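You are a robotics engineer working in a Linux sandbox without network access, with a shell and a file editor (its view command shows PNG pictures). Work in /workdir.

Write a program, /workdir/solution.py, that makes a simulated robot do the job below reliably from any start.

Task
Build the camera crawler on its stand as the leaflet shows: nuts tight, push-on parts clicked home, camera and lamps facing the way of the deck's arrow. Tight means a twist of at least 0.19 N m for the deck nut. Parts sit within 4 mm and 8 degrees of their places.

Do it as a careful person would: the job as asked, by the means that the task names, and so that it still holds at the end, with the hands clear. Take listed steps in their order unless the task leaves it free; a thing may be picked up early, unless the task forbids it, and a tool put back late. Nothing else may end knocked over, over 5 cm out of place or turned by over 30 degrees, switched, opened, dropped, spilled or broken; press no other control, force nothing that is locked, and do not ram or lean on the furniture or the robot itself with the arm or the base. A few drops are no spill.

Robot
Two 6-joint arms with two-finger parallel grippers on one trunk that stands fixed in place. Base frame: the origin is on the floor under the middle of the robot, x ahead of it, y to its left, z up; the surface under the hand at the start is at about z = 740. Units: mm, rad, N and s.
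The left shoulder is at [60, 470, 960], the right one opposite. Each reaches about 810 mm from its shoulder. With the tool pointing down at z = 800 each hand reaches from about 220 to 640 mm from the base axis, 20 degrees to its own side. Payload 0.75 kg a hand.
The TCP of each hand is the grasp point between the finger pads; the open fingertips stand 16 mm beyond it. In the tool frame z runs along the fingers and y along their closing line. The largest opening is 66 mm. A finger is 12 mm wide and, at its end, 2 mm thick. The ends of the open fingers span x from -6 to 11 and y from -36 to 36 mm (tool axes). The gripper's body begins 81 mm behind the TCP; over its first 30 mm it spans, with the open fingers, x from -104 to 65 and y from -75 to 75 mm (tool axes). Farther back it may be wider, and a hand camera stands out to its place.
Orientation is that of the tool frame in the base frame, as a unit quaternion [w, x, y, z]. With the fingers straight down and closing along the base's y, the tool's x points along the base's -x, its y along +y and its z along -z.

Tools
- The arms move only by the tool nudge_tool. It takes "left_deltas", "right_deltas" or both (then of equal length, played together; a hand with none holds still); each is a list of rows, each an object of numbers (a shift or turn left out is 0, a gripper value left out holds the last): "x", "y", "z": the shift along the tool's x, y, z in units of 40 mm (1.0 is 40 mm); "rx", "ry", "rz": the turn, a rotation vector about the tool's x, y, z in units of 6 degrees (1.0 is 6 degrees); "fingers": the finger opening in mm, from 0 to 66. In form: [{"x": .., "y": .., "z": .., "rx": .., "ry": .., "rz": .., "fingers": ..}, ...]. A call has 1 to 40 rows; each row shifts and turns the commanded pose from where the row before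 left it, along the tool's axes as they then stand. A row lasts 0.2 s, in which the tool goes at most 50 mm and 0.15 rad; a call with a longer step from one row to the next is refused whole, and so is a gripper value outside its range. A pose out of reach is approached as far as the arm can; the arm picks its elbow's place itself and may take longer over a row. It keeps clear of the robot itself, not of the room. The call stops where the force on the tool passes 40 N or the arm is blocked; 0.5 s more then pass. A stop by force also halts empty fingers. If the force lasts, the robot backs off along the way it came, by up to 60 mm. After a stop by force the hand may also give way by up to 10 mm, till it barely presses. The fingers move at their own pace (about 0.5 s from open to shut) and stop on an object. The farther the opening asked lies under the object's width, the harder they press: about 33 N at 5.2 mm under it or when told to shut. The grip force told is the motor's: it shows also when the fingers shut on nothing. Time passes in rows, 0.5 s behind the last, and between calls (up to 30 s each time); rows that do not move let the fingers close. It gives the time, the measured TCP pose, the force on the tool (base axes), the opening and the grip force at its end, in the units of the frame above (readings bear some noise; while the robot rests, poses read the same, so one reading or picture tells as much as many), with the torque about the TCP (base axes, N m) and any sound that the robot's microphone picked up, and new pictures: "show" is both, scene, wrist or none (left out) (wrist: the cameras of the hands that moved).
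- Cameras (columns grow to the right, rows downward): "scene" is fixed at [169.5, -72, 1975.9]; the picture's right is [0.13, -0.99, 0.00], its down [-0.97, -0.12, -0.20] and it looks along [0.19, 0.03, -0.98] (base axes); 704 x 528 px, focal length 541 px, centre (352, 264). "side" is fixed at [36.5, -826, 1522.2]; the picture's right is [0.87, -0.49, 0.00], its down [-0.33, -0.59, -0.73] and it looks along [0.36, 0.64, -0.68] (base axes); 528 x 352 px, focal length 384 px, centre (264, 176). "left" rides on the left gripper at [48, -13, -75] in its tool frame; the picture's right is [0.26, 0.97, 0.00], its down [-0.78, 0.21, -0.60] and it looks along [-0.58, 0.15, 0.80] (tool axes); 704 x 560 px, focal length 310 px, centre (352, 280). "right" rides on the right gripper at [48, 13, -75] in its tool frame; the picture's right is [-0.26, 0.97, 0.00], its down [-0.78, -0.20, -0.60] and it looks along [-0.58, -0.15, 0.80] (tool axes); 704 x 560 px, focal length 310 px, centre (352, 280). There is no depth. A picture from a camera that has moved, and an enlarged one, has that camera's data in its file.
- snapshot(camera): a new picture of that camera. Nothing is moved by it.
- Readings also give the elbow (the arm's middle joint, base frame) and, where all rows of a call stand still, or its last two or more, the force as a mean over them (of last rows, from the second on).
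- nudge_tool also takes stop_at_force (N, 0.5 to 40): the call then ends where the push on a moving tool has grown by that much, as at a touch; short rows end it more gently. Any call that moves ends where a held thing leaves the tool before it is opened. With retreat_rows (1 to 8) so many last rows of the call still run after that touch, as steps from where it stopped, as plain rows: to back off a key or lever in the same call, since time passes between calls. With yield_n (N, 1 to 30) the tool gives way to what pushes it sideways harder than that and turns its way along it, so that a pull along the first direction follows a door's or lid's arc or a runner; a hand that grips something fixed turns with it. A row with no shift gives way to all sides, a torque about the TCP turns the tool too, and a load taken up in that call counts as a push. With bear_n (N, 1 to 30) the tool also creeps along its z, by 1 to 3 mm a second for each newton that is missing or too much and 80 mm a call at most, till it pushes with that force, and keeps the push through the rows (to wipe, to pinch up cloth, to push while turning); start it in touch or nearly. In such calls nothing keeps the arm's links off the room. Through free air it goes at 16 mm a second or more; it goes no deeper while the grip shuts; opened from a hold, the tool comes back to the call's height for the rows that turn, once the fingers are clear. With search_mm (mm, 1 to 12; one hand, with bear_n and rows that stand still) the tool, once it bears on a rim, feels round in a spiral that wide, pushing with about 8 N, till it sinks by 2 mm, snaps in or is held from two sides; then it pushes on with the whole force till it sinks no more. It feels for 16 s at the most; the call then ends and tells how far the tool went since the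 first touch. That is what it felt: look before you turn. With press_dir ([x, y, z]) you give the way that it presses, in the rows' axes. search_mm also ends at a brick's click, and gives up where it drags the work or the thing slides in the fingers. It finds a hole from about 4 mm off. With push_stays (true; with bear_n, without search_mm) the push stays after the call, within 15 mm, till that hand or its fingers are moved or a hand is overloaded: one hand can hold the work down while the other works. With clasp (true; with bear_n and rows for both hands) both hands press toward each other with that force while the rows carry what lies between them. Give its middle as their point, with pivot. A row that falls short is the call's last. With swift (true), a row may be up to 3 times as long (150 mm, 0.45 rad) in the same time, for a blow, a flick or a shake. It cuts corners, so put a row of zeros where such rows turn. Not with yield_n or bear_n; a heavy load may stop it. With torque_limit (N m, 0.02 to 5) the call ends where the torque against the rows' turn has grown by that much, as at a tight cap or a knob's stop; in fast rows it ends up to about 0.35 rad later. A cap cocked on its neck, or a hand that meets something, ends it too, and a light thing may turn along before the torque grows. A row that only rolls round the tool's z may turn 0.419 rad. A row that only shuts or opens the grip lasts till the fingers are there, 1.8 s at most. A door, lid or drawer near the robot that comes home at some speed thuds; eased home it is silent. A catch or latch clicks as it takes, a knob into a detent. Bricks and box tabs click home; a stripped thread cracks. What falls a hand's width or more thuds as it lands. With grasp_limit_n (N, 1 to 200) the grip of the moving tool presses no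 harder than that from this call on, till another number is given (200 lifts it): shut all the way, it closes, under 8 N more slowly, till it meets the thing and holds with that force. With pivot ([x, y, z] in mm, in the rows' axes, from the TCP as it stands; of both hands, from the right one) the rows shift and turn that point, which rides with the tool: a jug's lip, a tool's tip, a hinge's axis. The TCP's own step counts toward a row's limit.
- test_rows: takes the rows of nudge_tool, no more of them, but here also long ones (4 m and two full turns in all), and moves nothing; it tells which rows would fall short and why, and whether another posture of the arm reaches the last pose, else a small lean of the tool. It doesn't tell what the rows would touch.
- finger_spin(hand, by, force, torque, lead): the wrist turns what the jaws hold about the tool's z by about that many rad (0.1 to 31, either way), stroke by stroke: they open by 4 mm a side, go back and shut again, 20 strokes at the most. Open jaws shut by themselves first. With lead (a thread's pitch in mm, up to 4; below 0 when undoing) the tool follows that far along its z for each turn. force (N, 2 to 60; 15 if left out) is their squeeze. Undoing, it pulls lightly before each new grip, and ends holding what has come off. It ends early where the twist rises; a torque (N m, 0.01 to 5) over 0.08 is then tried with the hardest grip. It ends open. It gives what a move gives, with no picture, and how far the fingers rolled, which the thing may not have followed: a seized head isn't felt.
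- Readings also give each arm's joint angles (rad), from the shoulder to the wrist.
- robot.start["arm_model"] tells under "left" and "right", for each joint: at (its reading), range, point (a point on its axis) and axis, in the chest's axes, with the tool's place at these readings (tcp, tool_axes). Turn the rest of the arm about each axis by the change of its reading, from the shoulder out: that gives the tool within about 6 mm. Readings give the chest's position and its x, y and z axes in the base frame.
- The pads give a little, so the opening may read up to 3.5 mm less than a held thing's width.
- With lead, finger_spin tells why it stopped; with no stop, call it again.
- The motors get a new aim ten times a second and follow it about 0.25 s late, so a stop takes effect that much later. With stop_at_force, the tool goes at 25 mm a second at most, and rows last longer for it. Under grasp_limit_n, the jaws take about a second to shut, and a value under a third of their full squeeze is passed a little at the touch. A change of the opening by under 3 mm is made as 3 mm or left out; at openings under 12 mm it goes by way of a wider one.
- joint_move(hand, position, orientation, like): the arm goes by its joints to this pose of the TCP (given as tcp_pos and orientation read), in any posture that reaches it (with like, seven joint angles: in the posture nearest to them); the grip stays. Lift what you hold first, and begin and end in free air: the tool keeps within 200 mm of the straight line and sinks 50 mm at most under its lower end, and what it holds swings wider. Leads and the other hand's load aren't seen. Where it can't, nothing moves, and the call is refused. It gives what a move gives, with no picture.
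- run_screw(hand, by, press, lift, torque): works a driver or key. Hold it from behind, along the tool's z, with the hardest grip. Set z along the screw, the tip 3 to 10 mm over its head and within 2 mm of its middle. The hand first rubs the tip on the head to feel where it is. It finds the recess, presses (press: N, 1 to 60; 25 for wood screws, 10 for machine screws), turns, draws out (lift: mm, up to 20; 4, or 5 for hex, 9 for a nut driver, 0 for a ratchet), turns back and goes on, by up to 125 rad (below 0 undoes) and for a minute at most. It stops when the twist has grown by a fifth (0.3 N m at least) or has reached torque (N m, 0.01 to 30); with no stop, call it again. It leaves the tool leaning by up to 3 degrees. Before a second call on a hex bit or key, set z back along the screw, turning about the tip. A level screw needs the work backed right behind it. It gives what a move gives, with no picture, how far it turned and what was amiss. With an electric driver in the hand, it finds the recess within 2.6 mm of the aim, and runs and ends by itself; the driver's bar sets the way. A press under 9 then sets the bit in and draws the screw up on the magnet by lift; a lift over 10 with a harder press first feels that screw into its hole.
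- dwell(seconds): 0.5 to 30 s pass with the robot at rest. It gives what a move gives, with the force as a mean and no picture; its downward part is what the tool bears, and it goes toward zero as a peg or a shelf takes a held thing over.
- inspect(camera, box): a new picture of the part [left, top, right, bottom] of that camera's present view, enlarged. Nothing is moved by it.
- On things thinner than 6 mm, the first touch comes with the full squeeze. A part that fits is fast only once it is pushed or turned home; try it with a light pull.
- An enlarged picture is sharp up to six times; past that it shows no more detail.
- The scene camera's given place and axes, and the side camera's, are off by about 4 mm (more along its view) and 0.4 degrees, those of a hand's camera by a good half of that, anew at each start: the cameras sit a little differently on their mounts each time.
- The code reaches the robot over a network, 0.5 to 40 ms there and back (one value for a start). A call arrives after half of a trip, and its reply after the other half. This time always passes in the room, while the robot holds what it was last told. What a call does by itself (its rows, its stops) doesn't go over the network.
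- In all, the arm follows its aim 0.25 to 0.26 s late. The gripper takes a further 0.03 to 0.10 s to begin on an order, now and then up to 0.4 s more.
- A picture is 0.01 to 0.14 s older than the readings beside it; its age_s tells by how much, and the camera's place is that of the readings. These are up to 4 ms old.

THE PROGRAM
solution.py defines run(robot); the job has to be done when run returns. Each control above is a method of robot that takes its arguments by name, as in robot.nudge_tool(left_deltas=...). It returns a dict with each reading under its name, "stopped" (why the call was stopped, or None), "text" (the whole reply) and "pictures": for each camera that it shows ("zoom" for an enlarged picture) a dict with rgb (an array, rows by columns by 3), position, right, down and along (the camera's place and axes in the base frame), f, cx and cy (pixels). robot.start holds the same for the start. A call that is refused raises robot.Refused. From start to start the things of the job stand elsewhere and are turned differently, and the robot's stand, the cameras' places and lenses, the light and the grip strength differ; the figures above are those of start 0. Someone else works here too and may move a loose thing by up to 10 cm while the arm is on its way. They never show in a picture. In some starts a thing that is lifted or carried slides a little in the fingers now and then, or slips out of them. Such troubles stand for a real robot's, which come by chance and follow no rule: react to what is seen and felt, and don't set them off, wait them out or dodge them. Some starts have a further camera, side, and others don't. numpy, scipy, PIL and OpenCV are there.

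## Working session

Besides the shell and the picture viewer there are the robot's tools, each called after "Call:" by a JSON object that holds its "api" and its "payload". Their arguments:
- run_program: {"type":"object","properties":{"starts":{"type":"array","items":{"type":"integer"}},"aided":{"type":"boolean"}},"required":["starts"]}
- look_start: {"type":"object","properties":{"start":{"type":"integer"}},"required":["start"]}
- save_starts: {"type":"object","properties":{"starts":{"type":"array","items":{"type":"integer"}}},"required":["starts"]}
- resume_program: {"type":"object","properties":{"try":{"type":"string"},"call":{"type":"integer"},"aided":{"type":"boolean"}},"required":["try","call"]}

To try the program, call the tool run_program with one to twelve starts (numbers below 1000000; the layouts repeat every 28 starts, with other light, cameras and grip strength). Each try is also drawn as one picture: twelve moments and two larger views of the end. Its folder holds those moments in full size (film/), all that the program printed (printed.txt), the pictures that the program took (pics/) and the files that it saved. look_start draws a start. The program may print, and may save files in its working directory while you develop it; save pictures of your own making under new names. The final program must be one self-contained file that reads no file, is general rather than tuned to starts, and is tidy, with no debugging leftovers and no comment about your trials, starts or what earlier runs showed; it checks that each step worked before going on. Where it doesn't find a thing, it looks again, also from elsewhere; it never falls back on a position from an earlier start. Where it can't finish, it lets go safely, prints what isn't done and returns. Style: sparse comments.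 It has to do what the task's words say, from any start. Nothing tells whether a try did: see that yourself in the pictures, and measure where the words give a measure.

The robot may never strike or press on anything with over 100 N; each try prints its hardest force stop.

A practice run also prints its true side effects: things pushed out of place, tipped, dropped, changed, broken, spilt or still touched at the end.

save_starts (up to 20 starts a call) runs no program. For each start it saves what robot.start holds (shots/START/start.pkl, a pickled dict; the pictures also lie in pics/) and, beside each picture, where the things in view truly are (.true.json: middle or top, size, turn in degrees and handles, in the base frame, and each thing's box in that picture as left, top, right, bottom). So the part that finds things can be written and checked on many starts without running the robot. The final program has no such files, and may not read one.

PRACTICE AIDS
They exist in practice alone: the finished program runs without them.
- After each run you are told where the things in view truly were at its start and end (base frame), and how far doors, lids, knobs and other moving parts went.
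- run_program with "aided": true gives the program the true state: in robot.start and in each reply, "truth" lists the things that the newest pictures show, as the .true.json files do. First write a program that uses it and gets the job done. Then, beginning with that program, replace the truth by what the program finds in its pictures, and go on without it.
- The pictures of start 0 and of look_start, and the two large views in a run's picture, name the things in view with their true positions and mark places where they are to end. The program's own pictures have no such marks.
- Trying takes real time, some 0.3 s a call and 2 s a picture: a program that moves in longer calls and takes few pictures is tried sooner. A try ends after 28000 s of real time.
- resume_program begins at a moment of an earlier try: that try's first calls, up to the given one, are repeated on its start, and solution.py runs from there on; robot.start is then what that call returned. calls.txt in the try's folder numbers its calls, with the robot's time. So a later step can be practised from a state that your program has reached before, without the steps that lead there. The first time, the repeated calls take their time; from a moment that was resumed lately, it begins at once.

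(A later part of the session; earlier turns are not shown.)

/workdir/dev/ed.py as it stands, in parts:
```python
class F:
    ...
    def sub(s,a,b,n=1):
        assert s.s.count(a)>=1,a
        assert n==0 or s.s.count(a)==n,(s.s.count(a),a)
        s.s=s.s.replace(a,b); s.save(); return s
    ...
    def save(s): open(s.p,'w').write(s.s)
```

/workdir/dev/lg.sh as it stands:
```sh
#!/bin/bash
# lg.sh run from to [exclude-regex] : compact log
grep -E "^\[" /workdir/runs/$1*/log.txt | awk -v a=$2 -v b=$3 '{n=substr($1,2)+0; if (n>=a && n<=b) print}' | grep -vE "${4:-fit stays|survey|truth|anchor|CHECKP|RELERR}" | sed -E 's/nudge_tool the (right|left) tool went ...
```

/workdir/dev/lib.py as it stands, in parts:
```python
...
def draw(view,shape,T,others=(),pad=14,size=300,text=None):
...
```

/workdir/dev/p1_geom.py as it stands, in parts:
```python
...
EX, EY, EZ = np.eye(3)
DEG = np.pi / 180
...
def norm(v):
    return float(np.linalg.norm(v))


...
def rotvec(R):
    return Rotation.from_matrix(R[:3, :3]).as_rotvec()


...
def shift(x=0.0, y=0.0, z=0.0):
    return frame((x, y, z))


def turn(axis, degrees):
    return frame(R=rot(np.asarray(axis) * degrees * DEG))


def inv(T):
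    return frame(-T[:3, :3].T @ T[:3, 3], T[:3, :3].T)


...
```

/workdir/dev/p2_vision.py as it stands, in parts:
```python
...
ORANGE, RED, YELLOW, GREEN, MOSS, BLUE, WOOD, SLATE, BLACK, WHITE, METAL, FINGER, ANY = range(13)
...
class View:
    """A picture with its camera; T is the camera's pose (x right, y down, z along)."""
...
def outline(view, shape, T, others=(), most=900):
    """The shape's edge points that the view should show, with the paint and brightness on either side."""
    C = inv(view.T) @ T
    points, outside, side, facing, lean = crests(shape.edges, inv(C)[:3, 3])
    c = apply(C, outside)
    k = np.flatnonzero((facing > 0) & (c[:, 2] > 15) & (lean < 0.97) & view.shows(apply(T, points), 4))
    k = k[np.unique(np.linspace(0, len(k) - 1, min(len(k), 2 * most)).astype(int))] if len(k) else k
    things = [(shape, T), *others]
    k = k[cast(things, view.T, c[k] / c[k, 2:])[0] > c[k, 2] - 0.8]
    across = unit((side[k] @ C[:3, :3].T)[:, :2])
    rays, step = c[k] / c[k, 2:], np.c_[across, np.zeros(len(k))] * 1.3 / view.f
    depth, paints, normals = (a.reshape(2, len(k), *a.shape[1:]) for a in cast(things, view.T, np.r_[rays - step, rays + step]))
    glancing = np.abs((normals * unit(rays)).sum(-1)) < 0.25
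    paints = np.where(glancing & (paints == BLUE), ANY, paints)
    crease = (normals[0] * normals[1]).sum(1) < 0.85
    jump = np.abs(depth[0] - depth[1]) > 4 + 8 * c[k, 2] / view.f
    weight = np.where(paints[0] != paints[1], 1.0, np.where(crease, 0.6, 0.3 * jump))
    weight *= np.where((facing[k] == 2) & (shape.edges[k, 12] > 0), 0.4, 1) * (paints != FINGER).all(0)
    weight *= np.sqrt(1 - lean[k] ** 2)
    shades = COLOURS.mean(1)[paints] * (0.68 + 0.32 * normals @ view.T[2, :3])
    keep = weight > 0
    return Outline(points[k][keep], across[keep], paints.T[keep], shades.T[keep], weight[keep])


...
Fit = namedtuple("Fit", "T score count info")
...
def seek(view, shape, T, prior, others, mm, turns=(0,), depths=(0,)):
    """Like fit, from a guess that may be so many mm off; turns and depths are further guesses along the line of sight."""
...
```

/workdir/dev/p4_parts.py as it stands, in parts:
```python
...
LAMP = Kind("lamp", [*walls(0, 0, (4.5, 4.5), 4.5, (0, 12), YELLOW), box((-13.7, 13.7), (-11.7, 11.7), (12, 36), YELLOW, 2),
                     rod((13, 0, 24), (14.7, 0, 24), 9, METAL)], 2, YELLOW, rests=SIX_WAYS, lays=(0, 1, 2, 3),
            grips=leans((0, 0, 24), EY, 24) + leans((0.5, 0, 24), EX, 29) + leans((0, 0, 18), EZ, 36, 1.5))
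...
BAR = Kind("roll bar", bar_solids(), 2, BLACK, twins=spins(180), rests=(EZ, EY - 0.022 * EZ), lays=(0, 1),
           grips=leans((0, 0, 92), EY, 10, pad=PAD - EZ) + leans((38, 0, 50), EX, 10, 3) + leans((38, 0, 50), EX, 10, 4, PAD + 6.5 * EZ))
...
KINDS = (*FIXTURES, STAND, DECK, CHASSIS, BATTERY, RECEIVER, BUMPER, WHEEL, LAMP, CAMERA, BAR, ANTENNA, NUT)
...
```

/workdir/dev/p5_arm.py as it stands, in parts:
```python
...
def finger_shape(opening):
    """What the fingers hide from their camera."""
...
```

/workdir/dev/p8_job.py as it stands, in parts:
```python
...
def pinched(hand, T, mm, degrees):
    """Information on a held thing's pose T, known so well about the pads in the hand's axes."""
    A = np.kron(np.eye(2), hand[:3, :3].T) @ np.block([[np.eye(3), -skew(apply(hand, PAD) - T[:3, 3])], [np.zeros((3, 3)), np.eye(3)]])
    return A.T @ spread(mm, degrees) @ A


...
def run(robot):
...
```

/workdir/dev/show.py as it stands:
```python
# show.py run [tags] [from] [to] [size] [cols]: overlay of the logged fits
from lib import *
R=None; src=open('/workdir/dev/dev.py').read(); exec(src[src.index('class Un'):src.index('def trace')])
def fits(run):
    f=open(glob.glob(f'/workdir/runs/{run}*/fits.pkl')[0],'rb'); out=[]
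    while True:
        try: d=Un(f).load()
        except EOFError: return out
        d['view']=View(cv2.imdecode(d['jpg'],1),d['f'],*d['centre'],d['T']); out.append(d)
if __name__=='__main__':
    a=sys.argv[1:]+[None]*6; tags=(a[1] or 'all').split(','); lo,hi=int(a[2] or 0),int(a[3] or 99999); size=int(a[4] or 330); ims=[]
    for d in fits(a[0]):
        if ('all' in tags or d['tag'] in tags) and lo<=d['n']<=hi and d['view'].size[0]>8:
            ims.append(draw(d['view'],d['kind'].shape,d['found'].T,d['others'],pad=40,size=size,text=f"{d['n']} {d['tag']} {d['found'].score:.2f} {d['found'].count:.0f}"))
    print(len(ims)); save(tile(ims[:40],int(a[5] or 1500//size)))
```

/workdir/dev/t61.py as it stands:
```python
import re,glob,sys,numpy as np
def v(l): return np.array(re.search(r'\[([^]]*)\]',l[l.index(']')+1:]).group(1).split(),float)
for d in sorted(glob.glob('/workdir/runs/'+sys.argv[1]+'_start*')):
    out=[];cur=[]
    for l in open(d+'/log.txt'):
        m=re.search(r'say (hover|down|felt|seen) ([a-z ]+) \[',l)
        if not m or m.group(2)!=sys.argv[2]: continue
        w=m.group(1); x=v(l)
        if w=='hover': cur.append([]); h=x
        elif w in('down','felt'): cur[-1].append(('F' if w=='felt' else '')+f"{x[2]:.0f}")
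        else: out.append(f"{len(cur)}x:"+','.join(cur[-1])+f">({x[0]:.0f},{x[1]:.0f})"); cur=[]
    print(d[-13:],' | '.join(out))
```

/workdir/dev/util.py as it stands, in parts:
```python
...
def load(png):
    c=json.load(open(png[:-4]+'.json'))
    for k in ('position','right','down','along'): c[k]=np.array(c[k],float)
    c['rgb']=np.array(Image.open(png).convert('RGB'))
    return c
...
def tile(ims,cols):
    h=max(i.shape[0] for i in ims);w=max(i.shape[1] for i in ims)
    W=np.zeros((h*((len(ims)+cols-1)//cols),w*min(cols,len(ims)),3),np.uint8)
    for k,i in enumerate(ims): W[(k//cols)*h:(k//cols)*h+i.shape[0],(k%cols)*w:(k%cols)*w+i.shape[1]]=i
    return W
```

```bash
cd /workdir/dev; cat > t62.py <<'E'
from show import *
ims=[]
for d in pickle.load(open('/tmp/barviews.pkl','rb')):
            view=View(cv2.imdecode(d['jpg'],1),d['f'],*d['centre'],d['T']); others=[(KINDS[k].shape if k>=0 else finger_shape(9),T) for k,T in d['others']]
            hand=others[-1][1]; f0=Fit(*d['found']); run=d['run']
            t=time.time(); fs=[]
            plenty=0.75*outline(view,BAR.shape,f0.T,others).weight.sum()+1
            for a in (0,-2.5,2.5):
                T=f0.T@shift(z=92)@turn(EX,a)@shift(z=-92)
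                f=seek(view,BAR.shape,T,pinched(hand,T,(2,0.4,2),(1.5,4,1.5)),others,2); fs.append((f._replace(score=f.score*min(1,f.count/plenty)),1-0.03*abs(a)))
            b=max(fs,key=lambda f:f[0].score*f[1])[0]
            g=np.r_[(inv(f0.T)@b.T)[:3,3],rotvec(inv(f0.T)@b.T)/DEG].round(1)
            if norm(g[:3])>1.5 and b is not fs[0][0]:
                print(run[-4:],d['n'],f"{f0.score:.2f} {f0.count:.0f} -> {b.score:.2f} {b.count:.0f}",g,f"{time.time()-t:.1f}s")
                ims+=[draw(view,BAR.shape,f.T,others,pad=40,size=380,text=f"{d['n']} {f.score:.2f} {f.count:.0f}")[:,-200:] for f in (f0,b)]
save(np.vstack([np.hstack([np.pad(i,((0,380-i.shape[0]),(0,200-i.shape[1]),(0,0))) for i in (ims+[ims[0]*0]*8)[k:k+8]]) for k in range(0,min(len(ims),32),8)]))
E
time python3 t62.py
```

```text
2028 1508 0.54 39 -> 0.68 51 [ 1.7  6.  -0.5  3.7 -0.9 -0. ] 0.1s
2028 1533 0.53 33 -> 0.62 51 [ 5.8  3.8 -1.1  2.3 -3.1 -0.5] 0.1s
2034 1298 0.36 38 -> 0.45 33 [-4.1  7.7  0.4  4.8  2.2  0. ] 0.1s
2034 1318 0.43 39 -> 0.44 33 [-3.   5.5  0.2  3.4  1.4  0.1] 0.1s
2032 1388 0.53 52 -> 0.72 51 [ 0.2 -6.   0.1 -3.7 -0.4  0. ] 0.1s
2032 1392 0.57 52 -> 0.74 48 [ 0.1 -4.  -0.  -2.5  0.3 -0.1] 0.1s
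2032 1398 0.54 53 -> 0.75 47 [-1.  -2.9  0.1 -1.8  1.  -0.1] 0.1s
2032 1447 0.68 45 -> 0.85 35 [-0.  -3.8  0.1 -2.4  0.  -0. ] 0.1s
real	0m23.054s
user	0m21.456s
sys	0m0.573s
```

View /workdir/pics/m.png

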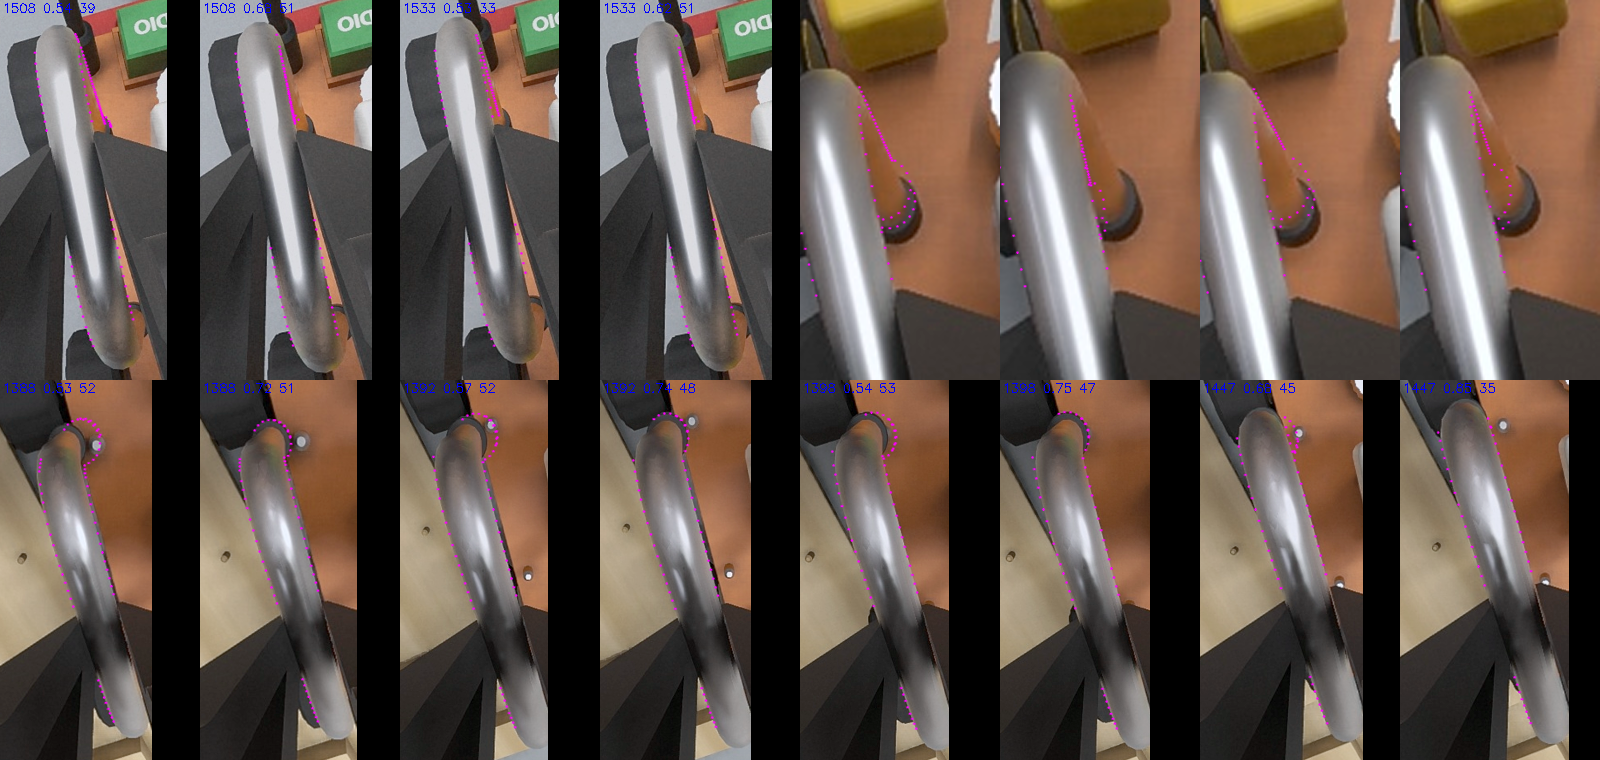

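```bash
cd /workdir/dev; cp p8_job.py p8_job.057; cp p2_vision.py p2_vision.057; cp p6_find.py p6_find.057; cp p5_arm.py p5_arm.057; python3 - <<'E'
from ed import *
F(2).sub("    weight *= np.sqrt(1 - lean[k] ** 2)\n","""    mirrors = (shape.edges[k, 13] != 0) & (paints == METAL).any(0) & (lean[k] > 0.8)
    weight *= np.sqrt(1 - lean[k] ** 2) * np.where(mirrors, 0.25, 1)
""")
E
cat ed.py; sed -i 's/if norm(g\[:3\])>1.5 and b is not fs\[0\]\[0\]:/if norm(g[:3])>1.5:/' t62.py; python3 t62.py
```

```text
class F:
    def __init__(s,n):
        import glob; s.p=glob.glob(f'/workdir/dev/p{n}_*.py')[0] if isinstance(n,int) else n; s.s=open(s.p).read()
    def sub(s,a,b,n=1):
        assert s.s.count(a)>=1,a
        assert n==0 or s.s.count(a)==n,(s.s.count(a),a)
        s.s=s.s.replace(a,b); s.save(); return s
    def cut(s,a,b,new):
        i=s.s.index(a); j=s.s.index(b,i) if b else len(s.s); s.s=s.s[:i]+new+s.s[j:]; s.save(); return s
    def save(s): open(s.p,'w').write(s.s)
2019 1328 0.57 31 -> 0.54 44 [-0.7 -2.7 -0.1 -1.7  0.3 -0.1] 0.1s
2028 1527 0.69 25 -> 0.75 40 [ 4.9 -1.3 -1.  -0.9 -2.5 -0.5] 0.1s
2028 1533 0.53 33 -> 0.66 40 [ 5.  -0.1 -1.2 -0.2 -2.9 -0.5] 0.1s
2034 1298 0.36 38 -> 0.41 28 [-3.7  4.3  0.5  2.6  2.1 -0. ] 0.1s
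2034 1318 0.43 39 -> 0.44 27 [-2.   4.1  0.4  2.5  1.1 -0.1] 0.1s
2034 1352 0.33 47 -> 0.37 38 [-1.6 -0.3  0.2 -0.2  1.   0.1] 0.1s
2032 1388 0.53 52 -> 0.72 49 [ 0.2 -6.   0.  -3.7 -0.6  0.1] 0.1s
2032 1392 0.57 52 -> 0.74 47 [ 0.  -4.  -0.  -2.5  0.4 -0.1] 0.1s
2032 1398 0.54 53 -> 0.76 46 [-1.  -2.9  0.1 -1.8  1.  -0.1] 0.1s
2032 1447 0.68 45 -> 0.85 34 [-0.1 -3.8  0.1 -2.4  0.1 -0. ] 0.1s
2035 1673 0.62 23 -> 0.66 19 [ 3.7  1.9 -0.2  1.2 -1.8  0.5] 0.1s
```

View /workdir/pics/m.png

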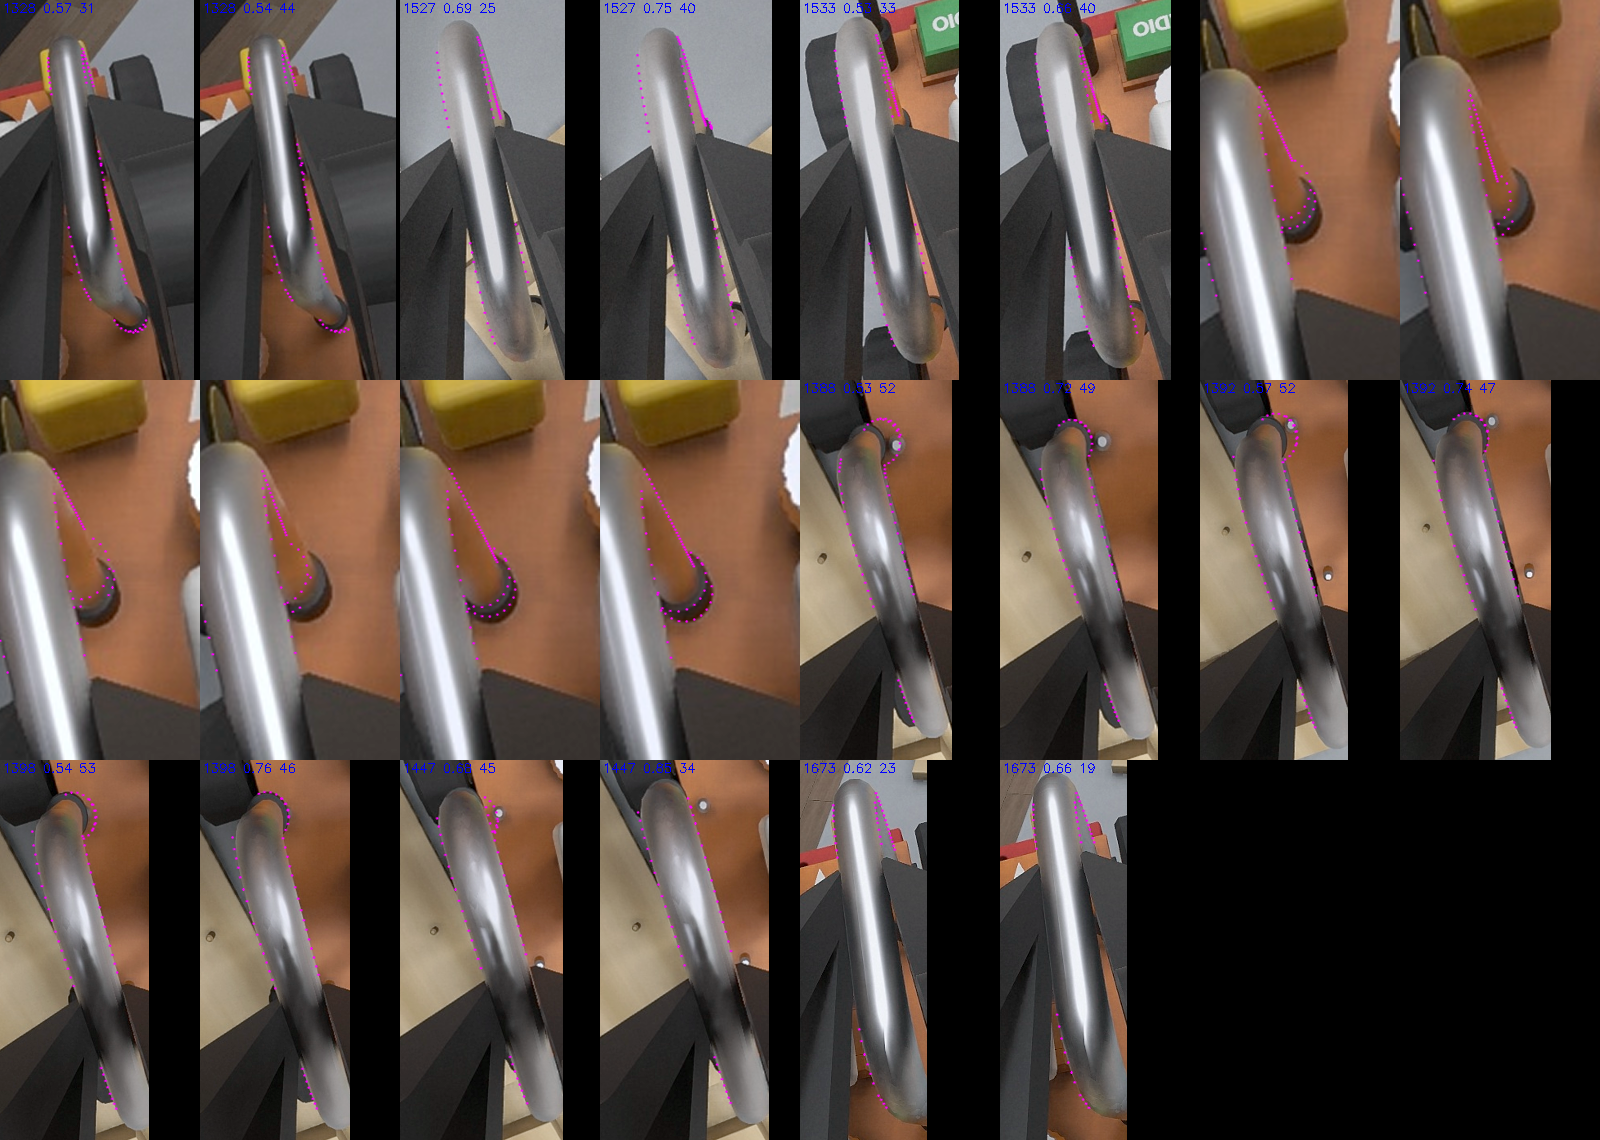

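```bash
cd /workdir/dev; python3 t61.py "05[237]" "lamp"; grep -n "lamp" /workdir/runs/057_start2036/log.txt | head -1; bash lg.sh 057_start2036 1180 1330 "fit stays|survey|truth|anchor|CHECKP|RELERR" | grep -n "lamp\|TROUBLE\|TEXT\|push\|base" | cut -d: -f2- | head -90
```

```text
052_start2016 4x:10,7,5,2,2>(-0,-0) | 1x:10,3,2>(0,2)
052_start2017 4x:10,4,2>(-0,0) | 2x:6,2>(-1,0)
052_start2018 1x:9,6,2>(-1,-0) | 1x:8,5,2>(-1,0)
052_start2019 1x:7,3,1>(-0,0) | 2x:6,2,2>(1,2)
052_start2020 7x:10,10,F1>(-1,-2) | 2x:7,2,2>(1,-0)
052_start2021 1x:9,7,5,1>(-1,-1) | 1x:8,3,1>(0,-0)
052_start2022 7x:14,14,F14>(4,1) | 7x:14,F14>(5,1) | 7x:14,F14>(5,-1) | 7x:13,F3>(14,3) | 7x:13,F14>(5,4) | 1x:7,1>(-2,-0) | 2x:5,1>(0,-0)
053_start2023 2x:7,4,1>(1,0) | 1x:7,4,3>(0,-0)
053_start2024 1x:8,4,2>(1,-1) | 1x:6,4,4>(-0,0)
053_start2025 1x:11,6,4,1>(-0,-1) | 7x:13,12,F13>(4,-2) | 7x:12,12,F2>(-2,-2)
053_start2026 1x:9,5,2>(1,-0) | 1x:7,2>(0,-0)
053_start2027 
053_start2028 1x:8,4,1>(1,-1) | 7x:12,12,F2>(-0,-1)
053_start2034 1x:9,4,1>(1,-1) | 1x:7,3,0>(-0,-1)
057_start2029 1x:7,4,0>(1,1) | 4x:8,4,2,2>(0,-1)
057_start2030 1x:10,8,4,1>(-0,-1) | 4x:7,5,4>(0,0)
057_start2031 3x:8,5,3,0>(0,0) | 2x:7,4,2>(0,0)
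057_start2032 1x:8,2>(-2,0) | 4x:10,6,4,1>(-0,0)
057_start2033 
057_start2035 4x:10,7,5,2>(-0,-0) | 7x:12,12,F12>(5,5) | 1x:8,6>(5,2) | 5x:8,5,3,3>(0,0)
057_start2036 7x:13,F14>(7,1) | 7x:12,12,F12>(-1,3) | 7x:12,12,F12>(5,1) | 7x:10,10,F6>(-3,-1) | 1x:8,3,-1>(0,0) | 1x:8,5,1>(0,-0) | 3x:8,4,1>(1,0)
1:[11] survey [('leaf', [805.0, 47.0, 871.0]), ('part', [497.0, -285.0, 755.0]), ('boar', [487.0, 329.0, 749.0]), ('stan', [512.0, -17.0, 768.0]), ('deck', [545.0, 258.0, 767.0]), ('chas', [440.0, 465.0, 779.0]), ('batt', [408.0, 265.0, 763.0]), ('rece', [321.0, 296.0, 761.0]), ('bump', [385.0, -349.0, 759.0]), ('bump', [459.0, -489.0, 750.0]), ('whee', [619.0, -192.0, 786.0]), ('whee', [530.0, -279.0, 786.0]), ('whee', [506.0, -116.0, 768.0]), ('whee', [628.0, -302.0, 799.0]), ('lamp', [322.0, -464.0, 752.0]), ('lamp', [315.0, -154.0, 754.0]), ('mast', [672.0, -434.0, 760.0]), ('roll', [518.0, -398.0, 798.0]), ('roll', [518.0, -353.0, 798.0]), ('ante', [434.0, -178.0, 793.0]), ('ante', [434.0, -228.0, 793.0]), ('deck', [353.0, -73.0, 753.0]), ('deck', [301.0, -393.0, 753.0])]
[1186] look lamp 0.41 106 [5. -0.2 -2.3 2.3 -4.4 14.7] at [324. -176.5 758.8] [0. -0.5 -0.6 -1.4]
[1188] look lamp 0.37 123 [-3.8 0.6 -4.6 -8.1 3.3 -8.5] at [320. -177.2 756.1] [-0.1 -0.5 -0.6 -2.7]
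[1190] look lamp 0.32 82 [-2.4 -0.2 0.6 -4.2 -5.1 -2.6] at [317.1 -177. 756.2] [-0.5 -1.2 -4.6 -2.3]
[1192] look lamp 0.63 83 [1.6 0.8 -0.9 8.4 -9.8 1.3] at [319.2 -176.2 755.2] [-0.5 -0.6 -6. -2.6]
[1194] look lamp 0.71 89 [0.7 -0.3 0.5 -1.2 -0.9 0.4] at [320. -177.1 756.] [-0.6 -8.3 -4.2 -1.1]
[1204] held lamp 0.65 80 [0.5 0.3 -0.2 0.2 0.1 0.2] at [310.8 -177.8 811.8] [-0.6 -11.2 -4.4 -2.6]
[1206] held lamp 0.73 79 [-0. 0.2 0.2 0.3 0.2 -0.3] at [511.2 -463. 779.1] [-0.6 -12.2 -4.4 -2.6]
[1215] look lamp 0.59 73 [1.9 2.1 0.4 -0.1 -0.2 -0.7] at [515.4 -459.9 752.1] [-0.6 -13.2 -4.4 -2.6]
[1224] held lamp 0.53 40 [0.1 -0.1 -1.4 -0.4 -1.5 -0.1] at [516.4 -463.3 808.6] [-0.6 -16. -5.1 -3.8]
[1226] held lamp 0.54 40 [0.4 0. -0.2 -0.2 0.7 0.2] at [515.8 -480.1 772.6] [-0.6 -16. -5.1 -3.8]
[1235] look lamp 0.73 65 [1.9 0.4 0.2 -0.1 -0.1 -0.2] at [516.3 -479.8 740.2] [-0.6 -15.5 -5.1 -3.8]
[1246] held lamp 0.63 41 [-1.7 0.1 -3.5 0.1 -4.7 -0.1] at [518. -482.7 798.2] [-0.6 -17.3 -5.1 -5.6]
[1248] held lamp 0.57 41 [-0.6 0.1 -0.5 0.1 -1.2 -0.2] at [500.4 -65.1 896.1] [-0.6 -17.3 -5.1 -5.6]
[1249] base deck 0.64 249 [0.4 0.3 0. 0. 0. 0.2] at [421.1 -62.3 829.8] 
[1253] held lamp 0.57 40 [0.1 0. 0. 0. 0. -0.2] at [508.8 -69.6 853.7] [-0.6 -17.3 -5.1 -5.6]
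[1254] base deck 0.54 194 [-0.3 0.2 0.1 0. 0. -0.] at [420.7 -62.1 829.9] 
[1257] hover lamp [-0.8 -0.7 12.7 -0.2 0.4 0.1] w22.80
[1258] down lamp [0.8 0.9 12.5 0.3 -0.1 0.] w22.80
[1262] hover lamp [0.2 1.4 14.5 0.3 0.1 0.1] w22.80
[1263] down lamp [0.3 0.3 12.4 -0.1 0.1 -0.1] w22.80
[1264] down lamp [0.8 0.8 12.5 0. -0. -0.3] w22.80
[1268] hover lamp [1.3 -2. 13.1 -0.9 0.1 -0.3] w22.80
[1269] down lamp [2.3 1.3 12.6 -0.1 -0.1 -0.2] w22.80
[1273] hover lamp [1. 0.8 14.3 -0.3 0.3 -0.1] w22.80
[1274] down lamp [1.2 1.2 12.8 -0.2 0.1 -0.2] w22.80
[1278] hover lamp [-0.4 1.3 14.4 -0.2 0.7 -0.2] w22.80
[1279] down lamp [0.8 3.3 12.5 0.1 0.5 -0.3] w22.80
[1280] down lamp [0.3 2.8 12.6 -0.1 0.6 -0.2] w22.80
[1284] hover lamp [-2. -0.8 15.7 0.1 0.3 -0.2] w22.80
[1285] down lamp [-0.7 1.5 12. 0.7 -0.1 0.3] w22.80
[1286] down lamp [-0.1 1.2 12.4 0.8 -0.8 0.2] w22.80
[1290] hover lamp [-0.9 -0.6 12.9 0.7 -0.8 0.3] w22.80
[1291] down lamp [0.2 -0.5 12.7 0.9 -1.4 0.4] w22.80
[1292] TEXT : [2.4, 1.2, 0.3]
[1292] felt lamp [5.1 1.9 13.5 1. -3.8 1.4] w22.80
[1293] held lamp 0.70 41 [1.7 0.1 0.6 -0.2 3.4 0.2] at [515.2 -68.8 847.8] [-0.6 -17.3 -5.1 -5.6]
[1293] seen lamp [6.7 1.1 13.6 -0.6 -6.9 1.1] w22.80
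[1298] held lamp 0.54 41 [-0.3 0. 0.1 -0.1 -0.3 0.] at [503.5 -68.5 899.7] [-0.6 -17.3 -5.1 -5.6]
[1299] base deck 0.59 218 [0.3 -0.4 -0.2 0. -0. 0.1] at [421. -62.5 829.6] 
[1302] held lamp 0.61 43 [-0.6 -0. -0.3 -0. -1.2 -0.1] at [507.7 -70.3 853.4] [-0.6 -17.3 -5.1 -5.6]
[1303] base deck 0.39 207 [-0.3 -0.3 -0. 0. 0. -0.1] at [420.8 -62.7 829.8] 
[1305] hover lamp [0. -0.1 14.7 0.1 0.5 0.] w22.80
[1306] down lamp [0.9 0.4 12.4 0.3 0.2 0.2] w22.80
[1307] down lamp [1. 0.6 12.4 0.5 -0.2 0.1] w22.80
[1309] hover lamp [0.1 -0. 14.1 0.2 0.1 -0.] w22.80
[1310] down lamp [0.9 0.5 12.6 0.2 -0. 0.1] w22.80
[1314] hover lamp [0.8 0. 13.6 -0. -0. -0.] w22.80
[1315] down lamp [2.4 0.9 12.6 -0.2 -0.4 -0.] w22.80
[1319] hover lamp [-0.4 0.3 12. -0.5 0.4 -0.2] w22.80
[1320] down lamp [1.8 1.3 12.4 -0.5 -0.3 0.1] w22.80
[1324] hover lamp [-1.1 1.2 15.3 -0.5 0.5 -0.2] w22.80
[1325] down lamp [-0.5 1.3 11.8 -0.6 0.5 -0.3] w22.80
[1326] down lamp [0.1 1.3 12.3 -0.7 0.2 -0.2] w22.80
[1328] hover lamp [-1.6 -0.4 15. -0.2 -0.1 -0.] w22.80
[1329] down lamp [-2. 0.5 11. -0.1 -0.4 0.] w22.80
[1330] down lamp [-1.4 0.8 11.2 -0.2 -0.6 0.2] w22.80
```

```bash
cd /workdir/dev; python3 - <<'E'
from show import *
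ims=[]
for run,lo,hi in (('057_start2036',1246,1360),('052_start2022',0,9999),('057_start2035',0,9999)):
    ds=[d for d in fits(run) if d['kind'] is LAMP and d['tag']=='held' and lo<=d['n']<=hi and d['found'].T[2,3]>830]
    print(run,[d['n'] for d in ds])
    ims+=[draw(d['view'],d['kind'].shape,d['found'].T,d['others'],pad=70,size=380,text=f"{d['n']} {d['tag']} {d['found'].score:.2f} {d['found'].count:.0f}") for d in (ds[1:5] if '2035' not in run else ds[4:8])]
save(tile(ims,4))
E
```

```text
057_start2036 [1248, 1253, 1293, 1298, 1302, 1337, 1342, 1347]
052_start2022 [939, 945, 982, 987, 991, 1028, 1033, 1039, 1071, 1076, 1080, 1118, 1123, 1129, 1167, 1172, 1178, 1185, 1254, 1259, 1270]
057_start2035 [1320, 1326, 1353, 1398, 1403, 1442, 1447, 1451, 1458, 1462, 1469, 1500]
```

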